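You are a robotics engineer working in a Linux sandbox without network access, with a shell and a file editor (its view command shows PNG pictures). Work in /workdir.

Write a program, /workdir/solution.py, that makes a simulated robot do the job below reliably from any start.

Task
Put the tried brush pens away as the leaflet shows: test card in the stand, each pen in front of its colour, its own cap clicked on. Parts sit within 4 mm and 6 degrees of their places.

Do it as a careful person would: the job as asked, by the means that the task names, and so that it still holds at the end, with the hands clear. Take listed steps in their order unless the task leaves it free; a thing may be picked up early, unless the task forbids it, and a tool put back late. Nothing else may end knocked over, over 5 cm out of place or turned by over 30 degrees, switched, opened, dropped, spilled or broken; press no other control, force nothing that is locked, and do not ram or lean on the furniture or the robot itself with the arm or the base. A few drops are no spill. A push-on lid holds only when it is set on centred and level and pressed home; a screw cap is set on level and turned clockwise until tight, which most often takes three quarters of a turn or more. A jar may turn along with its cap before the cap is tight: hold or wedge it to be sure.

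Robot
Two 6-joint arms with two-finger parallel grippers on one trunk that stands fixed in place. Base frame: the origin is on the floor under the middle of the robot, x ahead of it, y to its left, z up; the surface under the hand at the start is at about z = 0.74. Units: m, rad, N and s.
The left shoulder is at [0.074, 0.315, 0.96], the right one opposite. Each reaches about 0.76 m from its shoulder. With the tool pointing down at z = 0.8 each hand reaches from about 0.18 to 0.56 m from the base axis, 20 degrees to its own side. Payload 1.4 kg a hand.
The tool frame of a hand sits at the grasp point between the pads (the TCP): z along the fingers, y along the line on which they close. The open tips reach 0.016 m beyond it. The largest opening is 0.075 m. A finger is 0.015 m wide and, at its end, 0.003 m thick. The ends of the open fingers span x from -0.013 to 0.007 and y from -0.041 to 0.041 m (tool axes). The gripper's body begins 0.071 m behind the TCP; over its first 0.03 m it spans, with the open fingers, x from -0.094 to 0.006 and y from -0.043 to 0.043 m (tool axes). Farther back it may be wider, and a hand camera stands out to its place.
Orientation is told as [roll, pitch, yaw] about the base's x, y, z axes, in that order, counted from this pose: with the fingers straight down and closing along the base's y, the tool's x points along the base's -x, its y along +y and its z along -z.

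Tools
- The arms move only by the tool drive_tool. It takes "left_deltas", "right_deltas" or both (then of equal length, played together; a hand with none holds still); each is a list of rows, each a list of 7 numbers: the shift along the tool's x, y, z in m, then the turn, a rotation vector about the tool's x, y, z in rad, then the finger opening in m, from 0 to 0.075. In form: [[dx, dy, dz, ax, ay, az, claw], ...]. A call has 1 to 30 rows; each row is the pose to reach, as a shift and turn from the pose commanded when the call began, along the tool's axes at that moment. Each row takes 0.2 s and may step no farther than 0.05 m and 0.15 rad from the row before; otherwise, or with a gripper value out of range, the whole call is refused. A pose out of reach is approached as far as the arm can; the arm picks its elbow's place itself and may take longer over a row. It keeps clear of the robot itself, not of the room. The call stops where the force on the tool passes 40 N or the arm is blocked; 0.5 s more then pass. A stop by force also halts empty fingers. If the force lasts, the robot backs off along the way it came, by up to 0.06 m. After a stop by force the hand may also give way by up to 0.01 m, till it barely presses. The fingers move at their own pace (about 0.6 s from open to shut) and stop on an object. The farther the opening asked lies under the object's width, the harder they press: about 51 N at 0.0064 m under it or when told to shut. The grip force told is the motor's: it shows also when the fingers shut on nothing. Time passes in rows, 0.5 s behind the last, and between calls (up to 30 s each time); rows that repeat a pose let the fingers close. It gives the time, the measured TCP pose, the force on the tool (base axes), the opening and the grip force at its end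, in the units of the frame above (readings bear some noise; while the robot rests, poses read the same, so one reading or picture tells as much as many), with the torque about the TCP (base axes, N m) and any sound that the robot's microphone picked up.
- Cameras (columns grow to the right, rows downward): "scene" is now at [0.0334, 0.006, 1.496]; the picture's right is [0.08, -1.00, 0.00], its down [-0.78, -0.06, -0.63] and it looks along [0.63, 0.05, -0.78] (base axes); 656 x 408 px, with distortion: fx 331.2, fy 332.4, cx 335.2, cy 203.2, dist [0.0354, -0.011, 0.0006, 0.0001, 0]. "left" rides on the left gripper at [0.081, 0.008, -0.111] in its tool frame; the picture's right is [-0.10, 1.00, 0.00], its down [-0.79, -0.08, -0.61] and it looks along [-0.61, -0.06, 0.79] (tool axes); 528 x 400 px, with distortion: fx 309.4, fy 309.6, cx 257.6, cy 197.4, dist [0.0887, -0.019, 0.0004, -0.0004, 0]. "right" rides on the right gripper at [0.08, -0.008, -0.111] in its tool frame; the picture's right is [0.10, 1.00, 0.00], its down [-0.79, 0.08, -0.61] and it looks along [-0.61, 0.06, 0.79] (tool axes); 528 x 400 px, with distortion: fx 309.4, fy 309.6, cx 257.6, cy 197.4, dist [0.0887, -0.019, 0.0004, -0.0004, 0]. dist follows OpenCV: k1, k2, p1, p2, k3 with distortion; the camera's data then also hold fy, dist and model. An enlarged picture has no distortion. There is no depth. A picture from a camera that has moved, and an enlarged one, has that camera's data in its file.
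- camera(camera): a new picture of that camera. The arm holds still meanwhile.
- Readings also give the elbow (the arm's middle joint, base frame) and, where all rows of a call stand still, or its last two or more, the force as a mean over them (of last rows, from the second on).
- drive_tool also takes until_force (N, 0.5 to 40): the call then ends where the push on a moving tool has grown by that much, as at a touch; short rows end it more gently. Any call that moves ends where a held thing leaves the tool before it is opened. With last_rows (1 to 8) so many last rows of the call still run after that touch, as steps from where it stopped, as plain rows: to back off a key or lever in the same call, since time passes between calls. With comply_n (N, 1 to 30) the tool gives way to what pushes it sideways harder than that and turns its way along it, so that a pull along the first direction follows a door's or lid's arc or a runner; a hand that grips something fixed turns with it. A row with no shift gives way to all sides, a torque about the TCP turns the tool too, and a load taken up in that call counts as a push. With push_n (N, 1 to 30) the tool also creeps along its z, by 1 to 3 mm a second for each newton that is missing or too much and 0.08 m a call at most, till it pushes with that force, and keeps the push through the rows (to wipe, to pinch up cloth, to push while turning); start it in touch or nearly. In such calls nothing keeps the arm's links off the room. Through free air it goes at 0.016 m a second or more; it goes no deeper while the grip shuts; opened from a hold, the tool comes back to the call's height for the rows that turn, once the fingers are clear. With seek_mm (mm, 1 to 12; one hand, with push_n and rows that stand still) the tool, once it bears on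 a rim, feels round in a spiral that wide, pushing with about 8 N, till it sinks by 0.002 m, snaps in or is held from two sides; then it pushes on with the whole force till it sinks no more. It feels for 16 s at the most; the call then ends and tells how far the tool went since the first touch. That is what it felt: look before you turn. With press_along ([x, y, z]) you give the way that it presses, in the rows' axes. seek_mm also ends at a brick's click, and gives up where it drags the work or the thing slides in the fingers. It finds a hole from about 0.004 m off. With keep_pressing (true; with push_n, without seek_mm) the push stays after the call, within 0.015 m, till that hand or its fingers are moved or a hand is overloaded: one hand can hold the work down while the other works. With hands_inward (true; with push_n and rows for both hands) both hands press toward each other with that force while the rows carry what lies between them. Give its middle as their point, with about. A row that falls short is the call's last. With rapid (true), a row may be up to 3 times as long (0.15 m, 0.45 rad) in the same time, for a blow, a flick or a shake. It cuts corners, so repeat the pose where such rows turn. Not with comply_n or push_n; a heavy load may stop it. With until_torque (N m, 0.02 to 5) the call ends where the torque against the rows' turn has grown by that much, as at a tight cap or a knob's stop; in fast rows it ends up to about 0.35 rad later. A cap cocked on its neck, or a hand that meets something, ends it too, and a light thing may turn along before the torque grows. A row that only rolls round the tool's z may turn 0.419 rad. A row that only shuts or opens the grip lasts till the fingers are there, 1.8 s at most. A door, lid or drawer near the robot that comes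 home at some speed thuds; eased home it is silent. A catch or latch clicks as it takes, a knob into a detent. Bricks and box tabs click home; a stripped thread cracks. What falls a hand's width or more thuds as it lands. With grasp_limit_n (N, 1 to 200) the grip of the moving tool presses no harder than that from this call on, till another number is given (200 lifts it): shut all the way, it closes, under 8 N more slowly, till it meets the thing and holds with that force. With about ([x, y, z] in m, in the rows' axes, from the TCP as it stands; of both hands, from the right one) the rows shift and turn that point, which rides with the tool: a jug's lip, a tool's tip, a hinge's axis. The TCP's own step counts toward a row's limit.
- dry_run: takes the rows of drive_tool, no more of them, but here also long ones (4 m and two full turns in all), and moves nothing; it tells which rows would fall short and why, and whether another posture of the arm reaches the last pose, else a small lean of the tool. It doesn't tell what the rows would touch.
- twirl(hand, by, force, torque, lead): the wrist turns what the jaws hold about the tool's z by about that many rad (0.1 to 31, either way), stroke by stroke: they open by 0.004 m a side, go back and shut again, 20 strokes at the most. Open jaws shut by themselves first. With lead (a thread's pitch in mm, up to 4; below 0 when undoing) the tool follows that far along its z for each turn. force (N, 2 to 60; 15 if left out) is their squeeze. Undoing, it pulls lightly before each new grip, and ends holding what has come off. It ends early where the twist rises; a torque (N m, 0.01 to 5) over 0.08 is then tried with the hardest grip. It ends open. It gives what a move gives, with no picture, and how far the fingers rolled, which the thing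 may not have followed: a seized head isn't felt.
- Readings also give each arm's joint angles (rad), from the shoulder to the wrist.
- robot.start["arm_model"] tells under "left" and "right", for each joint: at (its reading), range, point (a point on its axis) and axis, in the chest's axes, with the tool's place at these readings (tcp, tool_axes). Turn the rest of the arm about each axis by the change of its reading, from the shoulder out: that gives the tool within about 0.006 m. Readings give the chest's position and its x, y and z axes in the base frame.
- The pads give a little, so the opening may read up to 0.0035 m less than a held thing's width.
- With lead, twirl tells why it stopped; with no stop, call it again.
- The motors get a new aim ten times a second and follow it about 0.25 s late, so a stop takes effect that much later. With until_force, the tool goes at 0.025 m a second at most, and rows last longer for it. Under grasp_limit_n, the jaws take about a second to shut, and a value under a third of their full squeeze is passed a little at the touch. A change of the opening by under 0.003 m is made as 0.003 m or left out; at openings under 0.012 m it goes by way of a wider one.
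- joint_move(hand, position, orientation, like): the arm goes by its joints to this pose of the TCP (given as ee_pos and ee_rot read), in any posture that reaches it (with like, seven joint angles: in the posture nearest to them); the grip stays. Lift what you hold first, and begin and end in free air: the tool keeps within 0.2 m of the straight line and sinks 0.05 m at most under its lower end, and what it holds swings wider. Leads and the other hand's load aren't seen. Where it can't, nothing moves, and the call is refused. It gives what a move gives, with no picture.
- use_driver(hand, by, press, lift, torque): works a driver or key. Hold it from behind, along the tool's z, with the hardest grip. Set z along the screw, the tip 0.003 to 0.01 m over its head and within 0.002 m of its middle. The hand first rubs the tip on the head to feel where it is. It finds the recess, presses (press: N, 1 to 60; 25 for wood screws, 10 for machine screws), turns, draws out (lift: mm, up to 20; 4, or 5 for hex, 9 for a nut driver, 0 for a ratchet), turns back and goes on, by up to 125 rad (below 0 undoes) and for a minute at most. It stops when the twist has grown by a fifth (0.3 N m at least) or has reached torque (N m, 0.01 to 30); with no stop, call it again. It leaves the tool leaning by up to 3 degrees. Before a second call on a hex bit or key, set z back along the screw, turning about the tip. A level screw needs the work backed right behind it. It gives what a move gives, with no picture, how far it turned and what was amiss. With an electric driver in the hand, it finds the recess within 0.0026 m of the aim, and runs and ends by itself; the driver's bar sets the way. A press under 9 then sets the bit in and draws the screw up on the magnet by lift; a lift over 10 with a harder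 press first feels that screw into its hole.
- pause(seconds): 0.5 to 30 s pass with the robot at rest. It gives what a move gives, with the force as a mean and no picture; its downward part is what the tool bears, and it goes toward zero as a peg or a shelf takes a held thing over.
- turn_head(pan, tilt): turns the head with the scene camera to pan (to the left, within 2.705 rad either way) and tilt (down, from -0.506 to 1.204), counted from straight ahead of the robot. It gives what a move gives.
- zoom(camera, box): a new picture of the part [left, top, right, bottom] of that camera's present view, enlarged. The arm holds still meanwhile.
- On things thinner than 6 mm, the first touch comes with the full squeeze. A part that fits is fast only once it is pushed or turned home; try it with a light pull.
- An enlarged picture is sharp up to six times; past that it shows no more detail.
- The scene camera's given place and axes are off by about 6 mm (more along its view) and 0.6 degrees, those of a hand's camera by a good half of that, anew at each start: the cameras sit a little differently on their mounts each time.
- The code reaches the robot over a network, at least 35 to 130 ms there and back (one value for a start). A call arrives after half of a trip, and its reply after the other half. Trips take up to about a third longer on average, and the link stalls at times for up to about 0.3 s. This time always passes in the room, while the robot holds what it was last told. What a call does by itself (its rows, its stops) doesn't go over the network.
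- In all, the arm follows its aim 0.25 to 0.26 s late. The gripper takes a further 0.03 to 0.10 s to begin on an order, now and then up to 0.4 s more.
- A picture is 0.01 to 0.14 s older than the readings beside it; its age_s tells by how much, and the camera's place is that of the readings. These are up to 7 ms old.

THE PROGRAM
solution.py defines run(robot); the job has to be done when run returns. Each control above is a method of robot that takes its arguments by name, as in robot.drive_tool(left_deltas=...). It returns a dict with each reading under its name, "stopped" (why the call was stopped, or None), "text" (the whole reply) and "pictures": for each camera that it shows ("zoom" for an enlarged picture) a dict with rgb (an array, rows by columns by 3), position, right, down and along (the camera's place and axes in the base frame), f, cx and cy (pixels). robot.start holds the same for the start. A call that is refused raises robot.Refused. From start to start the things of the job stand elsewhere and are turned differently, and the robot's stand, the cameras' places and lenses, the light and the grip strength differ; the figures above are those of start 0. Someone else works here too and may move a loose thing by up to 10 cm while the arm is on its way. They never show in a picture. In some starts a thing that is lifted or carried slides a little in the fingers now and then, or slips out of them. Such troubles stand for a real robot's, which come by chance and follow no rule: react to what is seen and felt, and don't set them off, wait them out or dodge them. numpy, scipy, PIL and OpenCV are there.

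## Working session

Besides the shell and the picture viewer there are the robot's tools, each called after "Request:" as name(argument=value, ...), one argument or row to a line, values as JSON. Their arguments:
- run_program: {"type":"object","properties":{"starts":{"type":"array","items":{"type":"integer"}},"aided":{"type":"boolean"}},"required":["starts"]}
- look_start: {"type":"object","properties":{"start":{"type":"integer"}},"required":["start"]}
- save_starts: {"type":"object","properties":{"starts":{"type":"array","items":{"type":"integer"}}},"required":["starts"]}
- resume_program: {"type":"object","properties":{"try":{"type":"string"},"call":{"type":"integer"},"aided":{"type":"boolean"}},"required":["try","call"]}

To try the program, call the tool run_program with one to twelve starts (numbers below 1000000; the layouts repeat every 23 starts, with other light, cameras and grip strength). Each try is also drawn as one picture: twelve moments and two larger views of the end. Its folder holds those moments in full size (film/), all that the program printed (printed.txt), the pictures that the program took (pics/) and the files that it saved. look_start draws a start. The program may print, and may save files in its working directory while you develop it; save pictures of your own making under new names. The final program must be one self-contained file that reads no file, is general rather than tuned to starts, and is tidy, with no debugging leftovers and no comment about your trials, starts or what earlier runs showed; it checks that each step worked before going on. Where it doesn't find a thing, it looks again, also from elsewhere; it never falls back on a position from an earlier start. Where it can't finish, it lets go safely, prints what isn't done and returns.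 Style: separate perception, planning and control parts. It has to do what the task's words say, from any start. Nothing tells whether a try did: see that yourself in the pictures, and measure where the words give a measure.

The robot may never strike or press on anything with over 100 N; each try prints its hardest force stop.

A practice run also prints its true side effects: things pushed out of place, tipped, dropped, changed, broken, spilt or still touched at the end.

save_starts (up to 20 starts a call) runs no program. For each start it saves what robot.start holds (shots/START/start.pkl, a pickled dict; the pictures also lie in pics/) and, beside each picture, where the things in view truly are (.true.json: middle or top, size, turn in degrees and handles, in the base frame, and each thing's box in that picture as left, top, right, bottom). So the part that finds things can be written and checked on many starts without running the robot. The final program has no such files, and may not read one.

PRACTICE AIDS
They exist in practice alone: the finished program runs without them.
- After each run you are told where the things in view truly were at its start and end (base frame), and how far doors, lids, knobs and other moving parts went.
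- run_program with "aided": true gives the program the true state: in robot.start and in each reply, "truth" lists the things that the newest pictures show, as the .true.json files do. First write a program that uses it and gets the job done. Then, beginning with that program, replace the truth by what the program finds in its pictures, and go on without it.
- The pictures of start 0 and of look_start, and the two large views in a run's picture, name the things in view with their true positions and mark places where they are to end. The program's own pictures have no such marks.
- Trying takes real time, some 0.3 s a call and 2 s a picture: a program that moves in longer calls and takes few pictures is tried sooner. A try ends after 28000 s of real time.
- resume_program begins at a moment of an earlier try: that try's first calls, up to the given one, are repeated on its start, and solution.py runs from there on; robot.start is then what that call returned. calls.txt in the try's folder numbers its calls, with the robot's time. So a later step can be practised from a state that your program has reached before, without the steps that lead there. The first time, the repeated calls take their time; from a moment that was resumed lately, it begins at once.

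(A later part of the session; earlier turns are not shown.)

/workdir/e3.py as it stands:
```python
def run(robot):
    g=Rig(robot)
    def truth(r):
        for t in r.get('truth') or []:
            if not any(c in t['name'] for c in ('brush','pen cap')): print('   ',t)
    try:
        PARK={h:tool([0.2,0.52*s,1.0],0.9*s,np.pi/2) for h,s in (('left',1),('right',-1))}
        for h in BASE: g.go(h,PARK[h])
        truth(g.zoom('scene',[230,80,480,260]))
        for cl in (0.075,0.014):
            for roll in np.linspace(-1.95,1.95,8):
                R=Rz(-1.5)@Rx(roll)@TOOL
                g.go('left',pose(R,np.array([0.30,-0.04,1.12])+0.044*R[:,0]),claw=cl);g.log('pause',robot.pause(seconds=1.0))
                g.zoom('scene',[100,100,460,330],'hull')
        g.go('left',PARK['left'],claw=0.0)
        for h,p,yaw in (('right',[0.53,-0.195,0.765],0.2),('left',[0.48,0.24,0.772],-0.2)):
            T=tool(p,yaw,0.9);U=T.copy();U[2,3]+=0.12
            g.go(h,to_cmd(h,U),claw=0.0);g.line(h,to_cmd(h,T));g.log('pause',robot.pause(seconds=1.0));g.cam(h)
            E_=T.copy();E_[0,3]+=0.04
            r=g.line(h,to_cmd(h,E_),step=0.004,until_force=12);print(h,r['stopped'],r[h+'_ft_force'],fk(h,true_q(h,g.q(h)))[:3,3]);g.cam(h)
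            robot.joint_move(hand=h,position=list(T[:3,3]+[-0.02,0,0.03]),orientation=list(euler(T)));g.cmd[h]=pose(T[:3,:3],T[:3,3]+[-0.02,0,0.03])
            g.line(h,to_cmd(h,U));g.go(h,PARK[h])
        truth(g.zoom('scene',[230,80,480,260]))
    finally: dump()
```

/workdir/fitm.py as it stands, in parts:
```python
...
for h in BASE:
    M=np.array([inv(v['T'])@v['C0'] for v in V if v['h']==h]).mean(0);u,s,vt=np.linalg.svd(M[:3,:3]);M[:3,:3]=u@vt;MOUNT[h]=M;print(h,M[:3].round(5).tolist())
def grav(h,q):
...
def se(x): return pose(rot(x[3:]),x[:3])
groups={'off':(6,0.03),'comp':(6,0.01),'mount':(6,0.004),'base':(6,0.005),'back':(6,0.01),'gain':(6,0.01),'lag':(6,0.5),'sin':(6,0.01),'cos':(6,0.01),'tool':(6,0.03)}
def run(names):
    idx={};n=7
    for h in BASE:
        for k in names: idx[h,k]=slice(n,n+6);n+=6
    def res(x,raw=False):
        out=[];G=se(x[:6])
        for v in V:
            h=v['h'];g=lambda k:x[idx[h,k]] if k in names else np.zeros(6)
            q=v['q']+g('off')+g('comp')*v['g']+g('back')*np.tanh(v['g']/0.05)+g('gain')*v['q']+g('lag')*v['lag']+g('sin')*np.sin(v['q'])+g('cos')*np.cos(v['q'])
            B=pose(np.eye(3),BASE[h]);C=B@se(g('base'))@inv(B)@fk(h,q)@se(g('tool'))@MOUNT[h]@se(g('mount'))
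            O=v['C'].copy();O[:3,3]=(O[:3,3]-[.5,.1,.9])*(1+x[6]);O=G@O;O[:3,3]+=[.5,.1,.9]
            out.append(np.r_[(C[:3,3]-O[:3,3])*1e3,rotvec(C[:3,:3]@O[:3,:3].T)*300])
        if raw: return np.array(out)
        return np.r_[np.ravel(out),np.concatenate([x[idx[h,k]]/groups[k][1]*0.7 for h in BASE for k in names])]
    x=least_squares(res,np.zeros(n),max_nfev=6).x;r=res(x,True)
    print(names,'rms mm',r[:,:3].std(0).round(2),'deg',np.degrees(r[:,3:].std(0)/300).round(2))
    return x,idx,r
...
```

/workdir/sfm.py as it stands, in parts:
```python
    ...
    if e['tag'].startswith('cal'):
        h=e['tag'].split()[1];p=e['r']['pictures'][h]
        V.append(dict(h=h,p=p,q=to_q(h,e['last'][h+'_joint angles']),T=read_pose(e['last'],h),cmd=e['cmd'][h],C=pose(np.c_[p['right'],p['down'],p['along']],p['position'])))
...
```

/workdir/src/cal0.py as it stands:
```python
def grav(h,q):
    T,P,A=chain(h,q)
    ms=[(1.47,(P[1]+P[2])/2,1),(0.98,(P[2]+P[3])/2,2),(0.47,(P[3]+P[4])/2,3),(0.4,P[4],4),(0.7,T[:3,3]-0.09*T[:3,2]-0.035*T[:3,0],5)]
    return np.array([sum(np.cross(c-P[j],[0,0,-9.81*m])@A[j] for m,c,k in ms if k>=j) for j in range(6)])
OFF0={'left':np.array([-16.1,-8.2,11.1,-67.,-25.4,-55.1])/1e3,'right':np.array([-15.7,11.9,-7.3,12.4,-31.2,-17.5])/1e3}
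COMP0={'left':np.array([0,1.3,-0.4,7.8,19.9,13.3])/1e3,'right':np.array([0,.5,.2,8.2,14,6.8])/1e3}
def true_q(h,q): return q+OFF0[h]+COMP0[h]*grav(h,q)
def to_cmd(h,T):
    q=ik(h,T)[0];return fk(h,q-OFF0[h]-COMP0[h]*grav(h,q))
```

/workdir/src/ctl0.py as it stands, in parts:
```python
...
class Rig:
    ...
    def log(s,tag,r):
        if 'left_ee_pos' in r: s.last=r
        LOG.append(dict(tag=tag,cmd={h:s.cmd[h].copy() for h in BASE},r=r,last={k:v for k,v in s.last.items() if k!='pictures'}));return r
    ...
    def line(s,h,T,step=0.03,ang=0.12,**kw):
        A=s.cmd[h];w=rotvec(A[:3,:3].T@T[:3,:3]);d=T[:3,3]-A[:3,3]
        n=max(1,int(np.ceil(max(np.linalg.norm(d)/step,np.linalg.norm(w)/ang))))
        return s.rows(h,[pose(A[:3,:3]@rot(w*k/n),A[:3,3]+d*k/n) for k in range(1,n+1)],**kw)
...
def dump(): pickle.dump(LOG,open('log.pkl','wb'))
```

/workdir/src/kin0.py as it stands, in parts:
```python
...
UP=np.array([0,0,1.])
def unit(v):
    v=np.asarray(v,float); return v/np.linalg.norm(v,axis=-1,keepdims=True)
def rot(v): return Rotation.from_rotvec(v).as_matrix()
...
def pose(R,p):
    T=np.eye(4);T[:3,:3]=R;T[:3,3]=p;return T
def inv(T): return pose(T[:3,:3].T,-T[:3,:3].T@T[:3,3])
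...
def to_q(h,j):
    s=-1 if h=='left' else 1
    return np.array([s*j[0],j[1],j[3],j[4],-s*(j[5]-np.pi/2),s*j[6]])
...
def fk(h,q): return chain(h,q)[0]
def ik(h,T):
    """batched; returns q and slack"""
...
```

View /tmp/c.png

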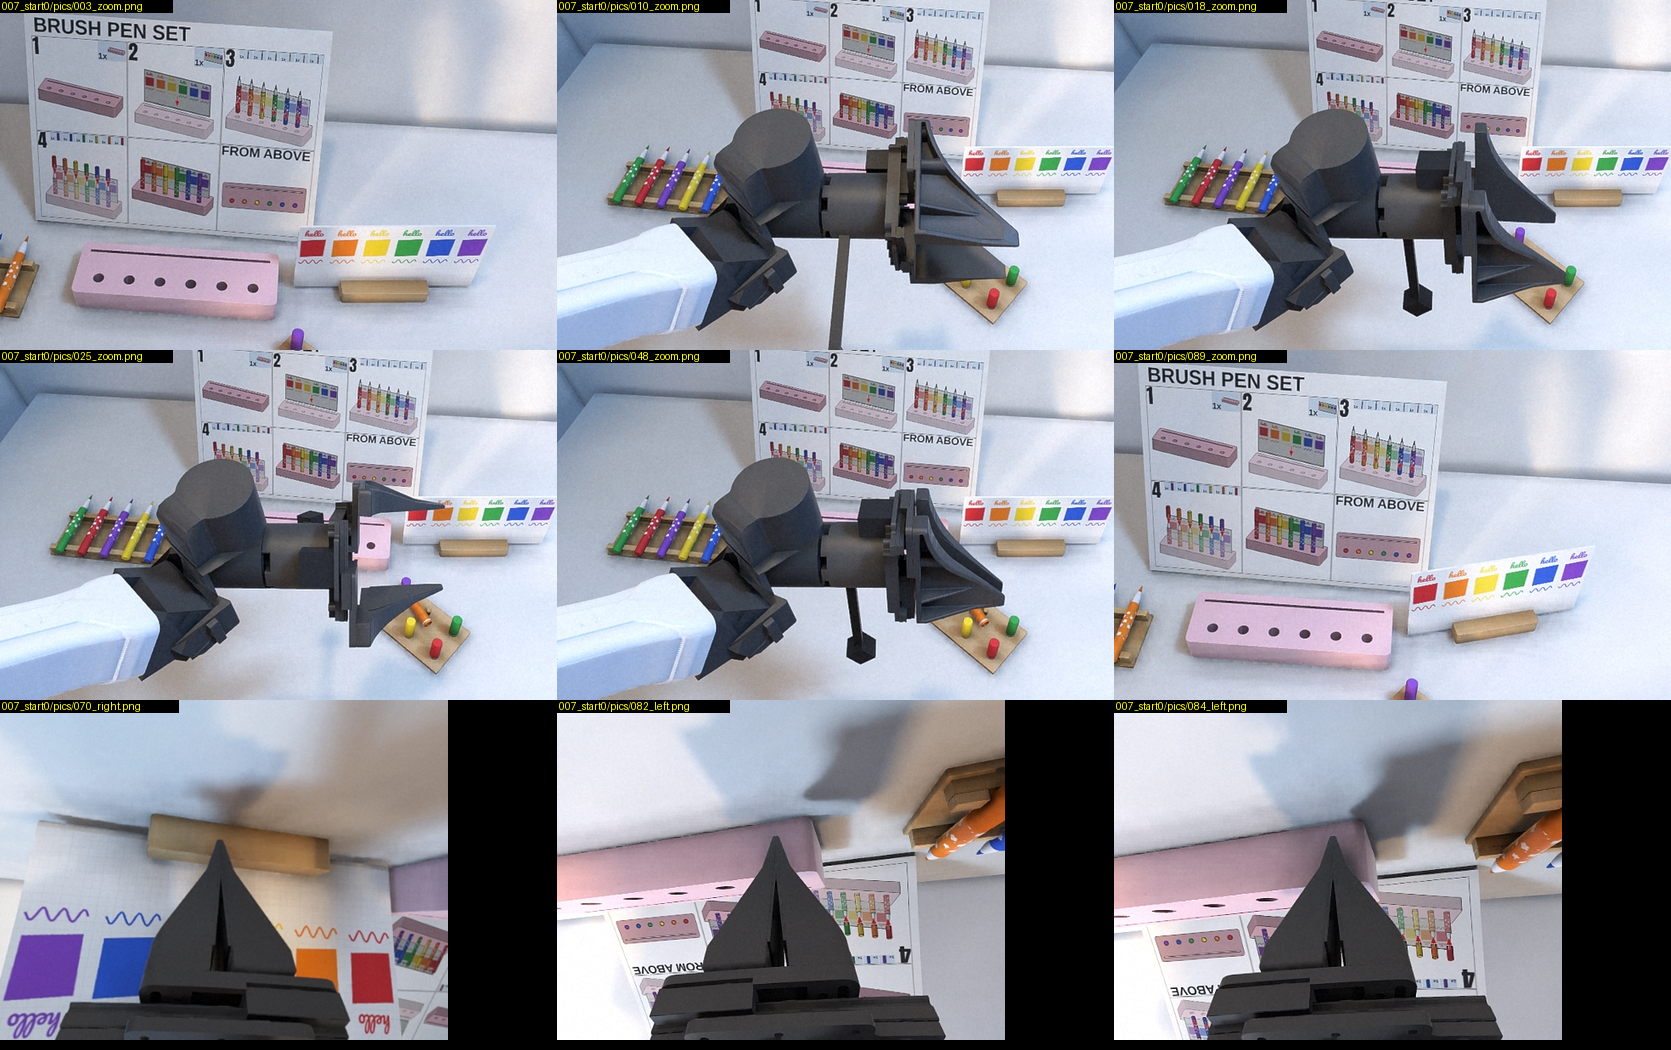

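```bash
cd /workdir; cat > hull.py <<'E'
exec(open('src/kin0.py').read());exec(open('src/cal0.py').read())
from scipy.optimize import minimize
L=[e for e in pickle.load(open('runs/007_start0/log.pkl','rb')) if e['tag']=='hull']
V=[]
for e in L:
    p=e['r']['pictures']['zoom'];im=p['rgb'].astype(float)
    m=((im.max(-1)<135)&(im.max(-1)-im.min(-1)<45)).astype('f4');m=cv2.morphologyEx(m,cv2.MORPH_CLOSE,np.ones((3,3)))
    V.append((p,m,fk('left',true_q('left',to_q('left',e['last']['left_joint angles'])))))
def carve(Vs,G,o):
    s=np.zeros(len(G))
    for p,m,T in Vs:
        P=G@T[:3,:3].T+T[:3,3]-p['position'];z=P@p['along'];u=P@p['right']/z*p['f']+p['cx']+o[0];v=P@p['down']/z*p['f']+p['cy']+o[1]
        ins=(u>0)&(u<655)&(v>0)&(v<411);s+=np.where(ins,m[np.clip(v+.5,0,411).astype(int),np.clip(u+.5,0,655).astype(int)],1)
    return s>=len(Vs)
xs,ys,zs=np.arange(-0.12,0.12,0.002),np.arange(-0.1,0.1,0.002),np.arange(-0.2,0.03,0.002)
G=np.stack(np.meshgrid(xs,ys,zs,indexing='ij'),-1).reshape(-1,3);sub=G[(G[:,2]>-0.06)&(abs(G[:,1])<0.06)&(G[:,0]<0.02)][::3]
best=max((carve(V[:8],sub,(0,b)).sum(),b) for b in range(-14,15,2));print(best)
rows=[]
for Vs in (V[:8],V[8:]):
    H=carve(Vs,G,(0,best[1])).reshape(len(xs),len(ys),len(zs))
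    ims=[]
    for ax,a in ((1,xs),(0,ys)):
        im=cv2.resize((255-H.any(ax)*150).astype('u1'),None,fx=4,fy=4,interpolation=0);im=cv2.cvtColor(im,8)
        for k,z in enumerate(zs):
            if round(z*1000)%20==0: cv2.line(im,(4*k+2,0),(4*k+2,999),(255,0,0) if abs(z)>1e-6 else (0,0,255));cv2.putText(im,str(round(z*1000)),(4*k+3,10),0,0.35,(0,0,0))
        for k,z in enumerate(a):
            if round(z*1000)%20==0: cv2.line(im,(0,4*k+2),(999,4*k+2),(255,0,0) if abs(z)>1e-6 else (0,0,255));cv2.putText(im,str(round(z*1000)),(0,4*k),0,0.35,(0,0,0))
        ims.append(cv2.copyMakeBorder(im,0,480-im.shape[0],0,0,0))
    rows.append(np.hstack(ims))
cv2.imwrite('/tmp/c.png',np.hstack(rows))
E
timeout 300 python3 hull.py
```

```text
(np.int64(5120), 10)
```

View /tmp/c.png

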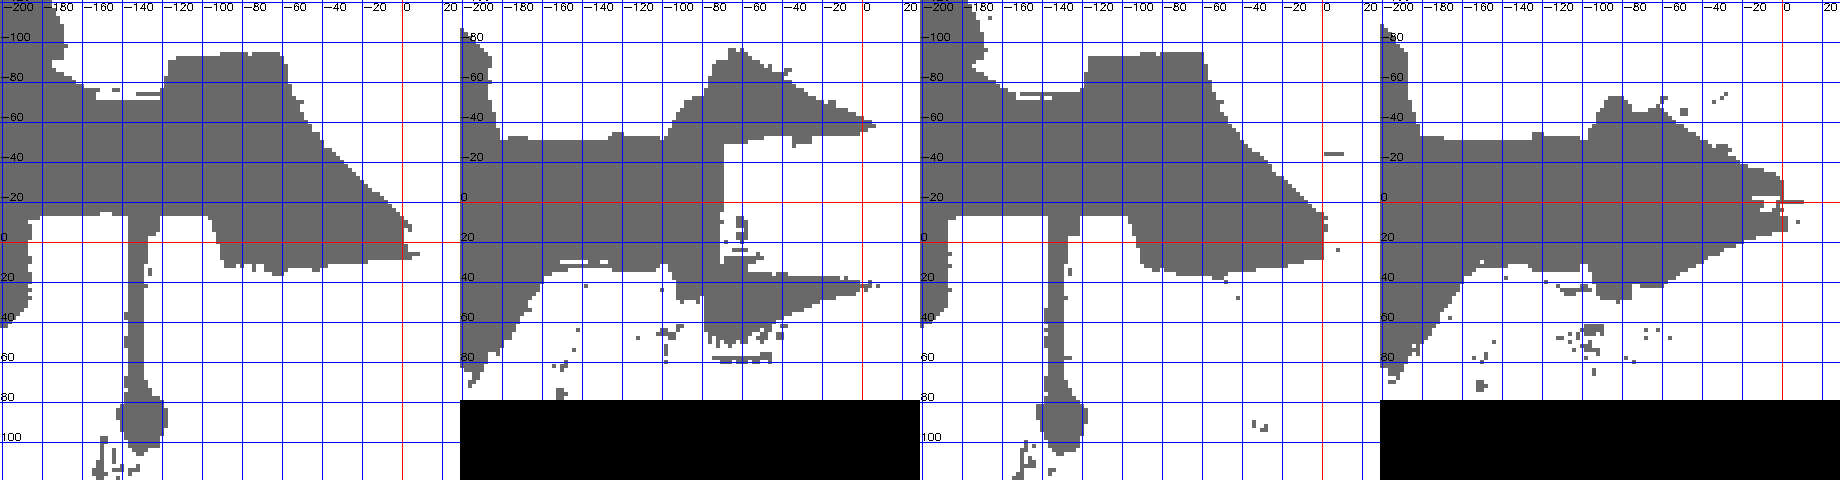

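```bash
cd /workdir
cat > geo.py <<'E'
import sys;sys.argv=['','runs/006_start0']
src=open('fitm.py').read().split("for names in [[")[0];exec(src)
x,idx,r=run(['off','mount','comp']);G=se(x[:6]);print(x[:7])
for v in V:
    O=v['C'].copy();O[:3,3]=(O[:3,3]-[.5,.1,.9])*(1+x[6]);O=G@O;O[:3,3]+=[.5,.1,.9];v['W']=O
Xw=((X-[.5,.1,.9])*(1+x[6]))@G[:3,:3].T+G[:3,3]+[.5,.1,.9]
pickle.dump(V,open('/tmp/V.pkl','wb'))
m=(Xw[:,0]>0.7)&(Xw[:,2]>0.76);A=np.c_[Xw[m,1]-.152,Xw[m,2]-0.74,np.ones(m.sum())]
w=np.ones(m.sum())
for i in range(10): c=np.linalg.lstsq(A*w[:,None],Xw[m,0]*w,rcond=None)[0];w=1/(1+((A@c-Xw[m,0])/0.002)**2)
print('leaflet plane',c,Xw[m][w>.5].min(0),Xw[m][w>.5].max(0))
def rect(P,sel):
    acc=[]
    for v in sel:
        p=v['p'];Q=(P-v['W'][:3,3])@v['W'][:3,:3];a=Q[...,0]/Q[...,2];b=Q[...,1]/Q[...,2];r2=a*a+b*b;k=1+p['dist'][0]*r2+p['dist'][1]*r2*r2
        im=cv2.remap(p['rgb'],(a*k*p['f']+p['cx']).astype('f4'),(b*k*p['fy']+p['cy']).astype('f4'),cv2.INTER_CUBIC).astype('f4');im[(im.sum(-1)==0)|(r2>1.2)]=np.nan;acc.append(im)
    return np.nanmedian(acc,0)
for z in (0.777,0.779,0.78,0.781,0.783):
    Xg,Yg=np.meshgrid(np.arange(0.605,0.495,-0.0005),np.arange(0.28,-0.02,-0.0005),indexing='ij');im=rect(np.stack([Xg,Yg,Xg*0+z],-1),V[::2]);print(z,(np.diff(im[:,:,1],axis=0)**2).mean())
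Xg,Yg=np.meshgrid(np.arange(0.605,0.495,-0.00025),np.arange(0.28,-0.02,-0.00025),indexing='ij');im=rect(np.stack([Xg,Yg,Xg*0+0.78],-1),V[::2])
cv2.imwrite('/tmp/a.png',im[...,::-1])
g=im[...,1];n,lab,st,cen=cv2.connectedComponentsWithStats((g<(np.median(g)+np.percentile(g,2))/2).astype('u1'))
for s,c in zip(st[1:],cen[1:]):
    if s[4]>300: print('x %.4f y %.4f'%(0.605-c[1]*0.00025,0.28-c[0]*0.00025),'w,h',s[2]*.25,s[3]*.25,'eq d %.2f'%(np.sqrt(s[4]/np.pi)*.5),'a/w %.2f'%(s[4]/s[2]*.25))
E
timeout 500 python3 geo.py 2>&1 | grep -v Warn
```

```text
[ WARN:0@12.998] global loadsave.cpp:1063 imwrite_ Unsupported depth image for selected encoder is fallbacked to CV_8U.
left [[-0.09801, -0.78671, -0.6095, 0.08058], [0.99519, -0.07722, -0.06035, 0.00741], [0.00041, -0.61248, 0.79049, -0.11037]]
right [[0.09723, -0.78703, -0.6092, 0.08052], [0.99526, 0.07732, 0.05896, -0.00799], [0.0007, -0.61204, 0.79082, -0.11046]]
['off', 'mount', 'comp'] rms mm [0.58 0.61 0.54] deg [0.08 0.08 0.14]
[ 0.004  -0.0113 -0.0024 -0.0141 -0.0062 -0.004  -0.0027]
leaflet plane [0.0523 0.6019 0.6589] [ 0.7003 -0.0701  0.7948] [0.8168 0.3387 0.9909]
0.777 19.595306
0.779 14.080665
0.78 11.224331
0.781 8.299465
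0.783 5.121297
x 0.5219 y 0.2653 w,h 39.0 61.25 eq d 46.49 a/w 43.52
x 0.5345 y 0.2191 w,h 17.0 9.0 eq d 10.70 a/w 5.29
x 0.5329 y 0.1776 w,h 14.75 8.75 eq d 10.06 a/w 5.39
x 0.5324 y 0.1362 w,h 14.25 9.0 eq d 10.48 a/w 6.05
x 0.5313 y 0.0954 w,h 16.25 9.25 eq d 10.84 a/w 5.68
x 0.5306 y 0.0532 w,h 14.0 9.5 eq d 10.12 a/w 5.75
x 0.5295 y 0.0118 w,h 11.25 8.75 eq d 8.16 a/w 4.64
x 0.4979 y 0.1675 w,h 102.0 8.5 eq d 24.26 a/w 4.53
x 0.4994 y 0.2166 w,h 11.5 4.5 eq d 5.10 a/w 1.78
```

View /tmp/a.png

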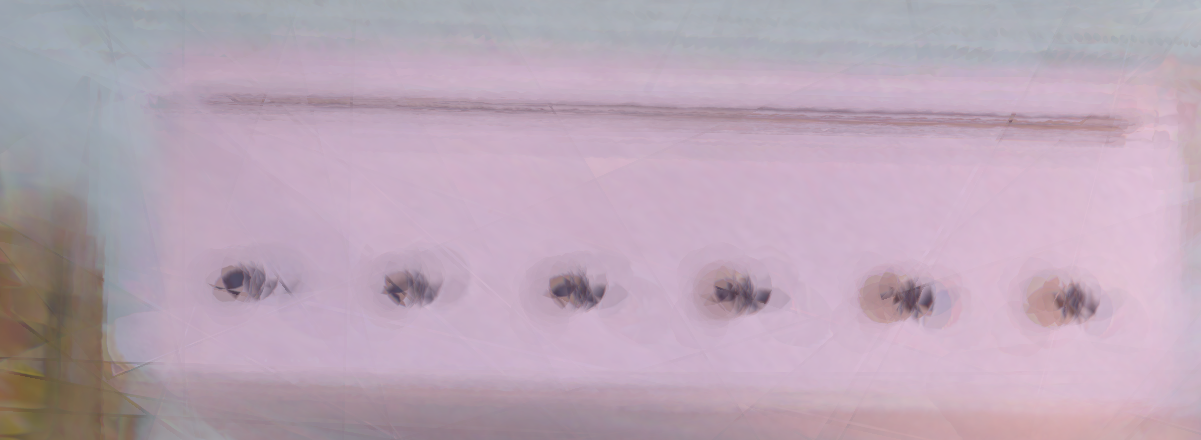

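```bash
cd /workdir; cat > geo2.py <<'E'
exec(open('src/kin0.py').read())
from scipy.optimize import least_squares
V=pickle.load(open('/tmp/V.pkl','rb'))
# hole centres: triangulate from dark blobs
H0=np.array([[0.5345-0.001*i,0.2191-0.0416*i,0.788] for i in range(6)])
obs=[]
for v in V:
    p=v['p'];K=np.array([[p['f'],0,p['cx']],[0,p['fy'],p['cy']],[0,0,1]]);v['K']=K;im=cv2.undistort(p['rgb'],K,p['dist']);v['im']=im
    g=im.astype('f4').sum(-1);bg=cv2.morphologyEx(g,cv2.MORPH_CLOSE,np.ones((35,35)))
    n,lab,st,cen=cv2.connectedComponentsWithStats((g<0.7*bg).astype('u1'))
    Q=(H0-v['W'][:3,3])@v['W'][:3,:3];uv=(Q@K.T)[:,:2]/Q[:,2:]
    for i in range(6):
        d=np.linalg.norm(cen-uv[i],axis=1)+1e3*(st[:,4]<25);k=d.argmin()
        if d[k]<12: obs.append((v,i,cen[k]))
H=[]
for i in range(6):
    def res(X): return np.ravel([(lambda Q:(v['K']@Q)[:2]/Q[2]-c)((X-v['W'][:3,3])@v['W'][:3,:3]) for v,j,c in obs if j==i])
    s=least_squares(res,H0[i],loss='cauchy',f_scale=0.5);H.append(s.x);print(s.x,np.median(abs(s.fun)),len(s.fun)//2)
H=np.array(H);print(np.linalg.norm(np.diff(H,axis=0),axis=1))
ey=unit(H[0]-H[5]);c=H.mean(0)
def rect(P,sel):
    acc=[]
    for v in sel:
        Q=(P-v['W'][:3,3])@v['W'][:3,:3]@v['K'].T
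        im=cv2.remap(v['im'],(Q[...,0]/Q[...,2]).astype('f4'),(Q[...,1]/Q[...,2]).astype('f4'),cv2.INTER_CUBIC).astype('f4');im[(im.sum(-1)==0)|(Q[...,2]<0)]=np.nan;acc.append(im)
    return np.nanmedian(acc,0)
def frame(a):
    ex=unit(np.cross(ey,UP));ex=rot(ey*a)@ex;return ex
best=None
for a in np.arange(-0.04,0.04,0.004):
    Xg,Yg=np.meshgrid(np.arange(0.056,0.036,-0.0002),np.arange(0.1,-0.1,-0.004),indexing='ij');im=rect(c+Xg[...,None]*frame(a)+Yg[...,None]*ey,V);s=(np.diff(im[:,:,1].mean(1))**2).mean()
    if best is None or s>best[0]: best=(s,a)
ex=frame(best[1]);print(best,c,ex,ey)
S=pose(np.c_[ex,ey,np.cross(ex,ey)],c);pickle.dump(S,open('/tmp/S.pkl','wb'))
Xg,Yg=np.meshgrid(np.arange(0.075,-0.035,-0.00025),np.arange(0.15,-0.15,-0.00025),indexing='ij');im=rect(c+Xg[...,None]*ex+Yg[...,None]*ey,V[::2])
cv2.imwrite('/tmp/a.png',im[...,::-1].clip(0,255).astype('u1'))
def edges(prof,co):
    d=abs(np.gradient(prof,axis=0)).sum(-1);return [(round(float(co[i]*1e3+(co[1]-co[0])*1e3*0.5*(d[i-1]-d[i+1])/(d[i-1]-2*d[i]+d[i+1])),2),int(d[i])) for i in range(3,len(d)-3) if d[i]==d[i-3:i+4].max() and d[i]>4]
print('x',edges(im[:,560:640].mean(1),Xg[:,0]));print('y slot',edges(im[113:119].mean(0),Yg[0]));print('y holes',edges(im[296:304].mean(0),Yg[0]));print('x hole',edges(im[:,513:521].mean(1),Xg[:,0]))
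E
timeout 500 python3 geo2.py 2>&1 | grep -v Warn
```

```text
[0.5403 0.2211 0.7726] 0.09843786990462178 26
[0.5393 0.179  0.7727] 0.0913782468965394 36
[0.5383 0.1369 0.7727] 0.1095031083454181 44
[0.5372 0.0949 0.7727] 0.10564346786895129 48
[0.5362 0.0529 0.7728] 0.1262672973583534 48
[0.535  0.0109 0.7728] 0.07973602494644894 43
[0.0421 0.0421 0.042  0.0421 0.042 ]
(np.float32(17.159801), np.float64(0.007999999999999959)) [0.5377 0.1159 0.7727] [ 0.9997 -0.0251 -0.008 ] [ 0.025   0.9997 -0.0008]
x [(60.06, 8), (47.59, 38), (43.75, 35), (-25.15, 9)]
y slot [(139.75, 5), (138.36, 7), (131.07, 4), (125.83, 20), (116.98, 4), (71.44, 4), (30.33, 4), (25.32, 5), (5.75, 4), (-125.92, 30), (-128.26, 9), (-135.53, 4), (-138.74, 19), (-140.88, 16)]
y holes [(144.36, 4), (138.27, 23), (112.07, 35), (109.31, 6), (98.18, 55), (70.7, 33), (67.64, 6), (56.04, 56), (30.66, 7), (28.04, 37), (14.07, 43), (11.33, 4), (-13.9, 47), (-28.28, 51), (-56.17, 42), (-70.33, 50), (-97.31, 37), (-98.18, 37), (-112.49, 41), (-138.2, 14), (-139.85, 12)]
x hole [(61.45, 5), (59.95, 7), (47.23, 38), (43.78, 38), (7.38, 42), (-7.18, 48), (-21.06, 5), (-24.84, 11)]
```

View /tmp/a.png

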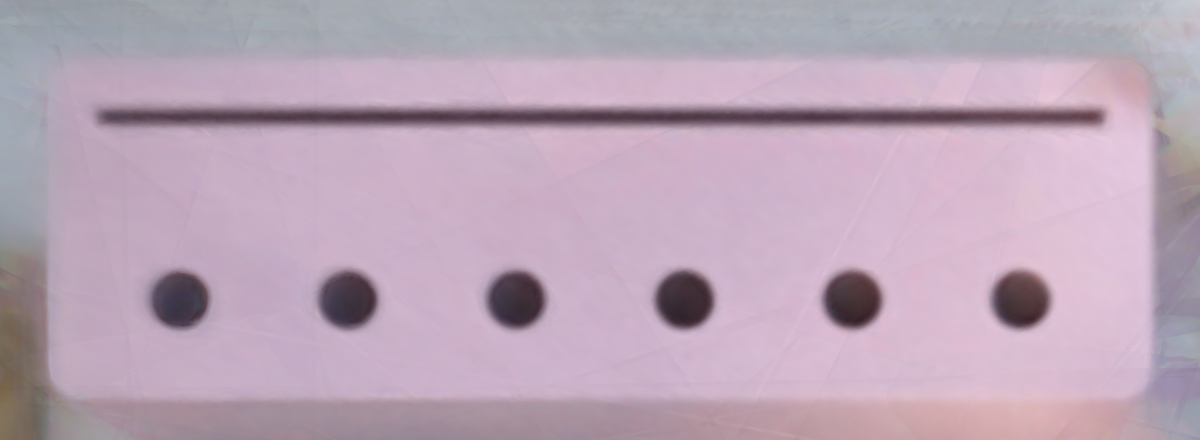

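```bash
cd /workdir; cat > fitm2.py <<'E'
import sys;sys.argv=['','runs/006_start0']
src=open('fitm.py').read().split("for names in [[")[0].replace(";print(h,M[:3].round(5).tolist())","").replace("G=se(x[:6])","G=np.eye(4)").replace("(1+x[6])","1").replace("max_nfev=6","max_nfev=12,x_scale=0.01").replace("'base':(6,0.005)","'base':(6,0.02)");exec(src)
V2=pickle.load(open('/tmp/V.pkl','rb'));S=pickle.load(open('/tmp/S.pkl','rb'))
for v,w in zip(V,V2):
    C=inv(S)@w['W'];C[:3,3]*=0.042/0.04206;C[:3,3]+=[0.5325,0.13,0.78];v['C']=C
pickle.dump([dict(v,C=v['C']) for v in V],open('/tmp/V0.pkl','wb'))
for names in [['off','mount','comp'],['off','mount','comp','base'],['off','mount','comp','base','gain']]:
    x,idx,r=run(names)
    for k,s in idx.items(): print('     ',k,(x[s]*1e3).round(1))
E
timeout 550 python3 fitm2.py
```

```text
['off', 'mount', 'comp'] rms mm [1.58 1.24 1.32] deg [0.14 0.19 0.16]
      ('left', 'off') [  4.2 -48.4  77.2 -72.8 -19.9 -57.3]
      ('left', 'mount') [-1.   3.9 -6.3 -1.1  4.9  2.7]
      ('left', 'comp') [-0.   2.6 -6.9  9.3 12.3 19.3]
      ('right', 'off') [  8.6  11.6 -18.4  26.7 -33.2 -20.6]
      ('right', 'mount') [ 0.5 -2.   1.5  6.   3.2  1.9]
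      ('right', 'comp') [  0.    0.5  -2.3  14.    4.1 -11.6]
['off', 'mount', 'comp', 'base'] rms mm [0.59 0.6  0.55] deg [0.08 0.08 0.14]
      ('left', 'off') [  6.6  -8.9  12.7 -66.2 -25.6 -54.7]
      ('left', 'mount') [-0.9  0.4 -0.6  0.3  5.4  3.1]
      ('left', 'comp') [ 0.   1.3 -0.7  7.6 19.3 13.2]
      ('left', 'base') [-11.    1.5   3.1   0.9  -7.6   2.9]
      ('right', 'off') [  6.1  11.3  -5.9  11.6 -31.1 -18.1]
      ('right', 'mount') [-0.2 -0.9 -1.1  6.4  3.6  2.4]
      ('right', 'comp') [-0.   0.5  0.3  7.8 14.1  7.7]
      ('right', 'base') [ 4.   2.6  3.2  1.2 -7.8  2.7]
['off', 'mount', 'comp', 'base', 'gain'] rms mm [0.59 0.59 0.52] deg [0.07 0.08 0.12]
      ('left', 'off') [  6.1  -0.1   6.1 -58.8 -25.6 -54.6]
      ('left', 'mount') [-0.9  0.9 -1.4 -0.2  5.4  3.1]
      ('left', 'comp') [-0.  -0.   1.5  3.9  4.5  1.5]
      ('left', 'base') [-10.3   1.3   2.1   0.5  -9.3   2.7]
      ('left', 'gain') [-2.4  7.6 -3.4 -5.1 -8.4 -1.3]
      ('right', 'off') [  6.    9.7  -5.6  16.9 -31.1 -17.6]
      ('right', 'mount') [-0.2 -0.9 -1.2  6.5  3.6  2.4]
      ('right', 'comp') [ 0.   1.   0.6  4.2 -0.2 -1.8]
      ('right', 'base') [ 4.2  2.7  3.   2.  -9.4  2.7]
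      ('right', 'gain') [ 0.4 -4.2 -1.  -3.4 -6.9 -1.4]
```

```bash
cd /workdir
cat > lag.py <<'E'
exec(open('src/kin0.py').read());exec(open('src/cal0.py').read())
L=pickle.load(open('runs/006_start0/log.pkl','rb'));D=[]
for i in range(2,len(L)-1):
    e=L[i]
    if e['tag'].startswith('drive') and L[i+1]['tag']=='pause' and not L[i-1]['tag'].startswith('drive'):
        h=e['tag'].split()[1];c=ik(h,e['cmd'][h])[0];c0=ik(h,L[i-1]['cmd'][h])[0];dt=e['r']['time']-L[i-1]['last']['time']-0.7
        if dt>0.8: D.append([(c-c0)/dt,to_q(h,e['r'][h+'_joint angles'])-c,to_q(h,L[i+1]['r'][h+'_joint angles'])-c,grav(h,c)])
D=np.array(D);print(len(D))
for j in range(6):
    v=D[:,0,j];A=np.c_[v,np.sign(v),D[:,3,j],v*0+1]
    for k in (1,2):
        c=np.linalg.lstsq(A,D[:,k,j],rcond=None)[0];print(j,k,'v,sign,grav,const',c,'res %.4f'%(A@c-D[:,k,j]).std(),'vmax %.2f'%abs(v).max())
E
python3 lag.py; sed -n '10,16p' runs/006_start0/calls.txt
```

```text
58
0 1 v,sign,grav,const [-0.0019 -0.001   0.      0.0004] res 0.0022 vmax 0.51
0 2 v,sign,grav,const [ 0.0031 -0.0011  0.      0.0002] res 0.0018 vmax 0.51
1 1 v,sign,grav,const [-0.0065 -0.0034 -0.0001 -0.001 ] res 0.0037 vmax 0.72
1 2 v,sign,grav,const [-0.0022 -0.0028 -0.     -0.0014] res 0.0032 vmax 0.72
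2 1 v,sign,grav,const [-0.0091 -0.0016  0.0003  0.0002] res 0.0051 vmax 0.96
2 2 v,sign,grav,const [-0.0024 -0.0008  0.0009 -0.0034] res 0.0051 vmax 0.96
3 1 v,sign,grav,const [-0.0421 -0.01    0.0017 -0.0015] res 0.0058 vmax 0.89
3 2 v,sign,grav,const [-0.0008 -0.0084  0.0008 -0.0008] res 0.0048 vmax 0.89
4 1 v,sign,grav,const [-0.0444 -0.0065  0.0052 -0.0009] res 0.0037 vmax 0.80
4 2 v,sign,grav,const [-0.0055 -0.0061  0.0085 -0.0005] res 0.0035 vmax 0.80
5 1 v,sign,grav,const [-0.039  -0.0081 -0.0093  0.0004] res 0.0036 vmax 0.71
5 2 v,sign,grav,const [-0.0043 -0.0083 -0.0008  0.0007] res 0.0029 vmax 0.71
10 8.4 s drive_tool
11 10.0 s pause
12 10.1 s camera
13 14.2 s drive_tool
14 15.8 s pause
15 15.8 s camera
16 17.9 s drive_tool
```

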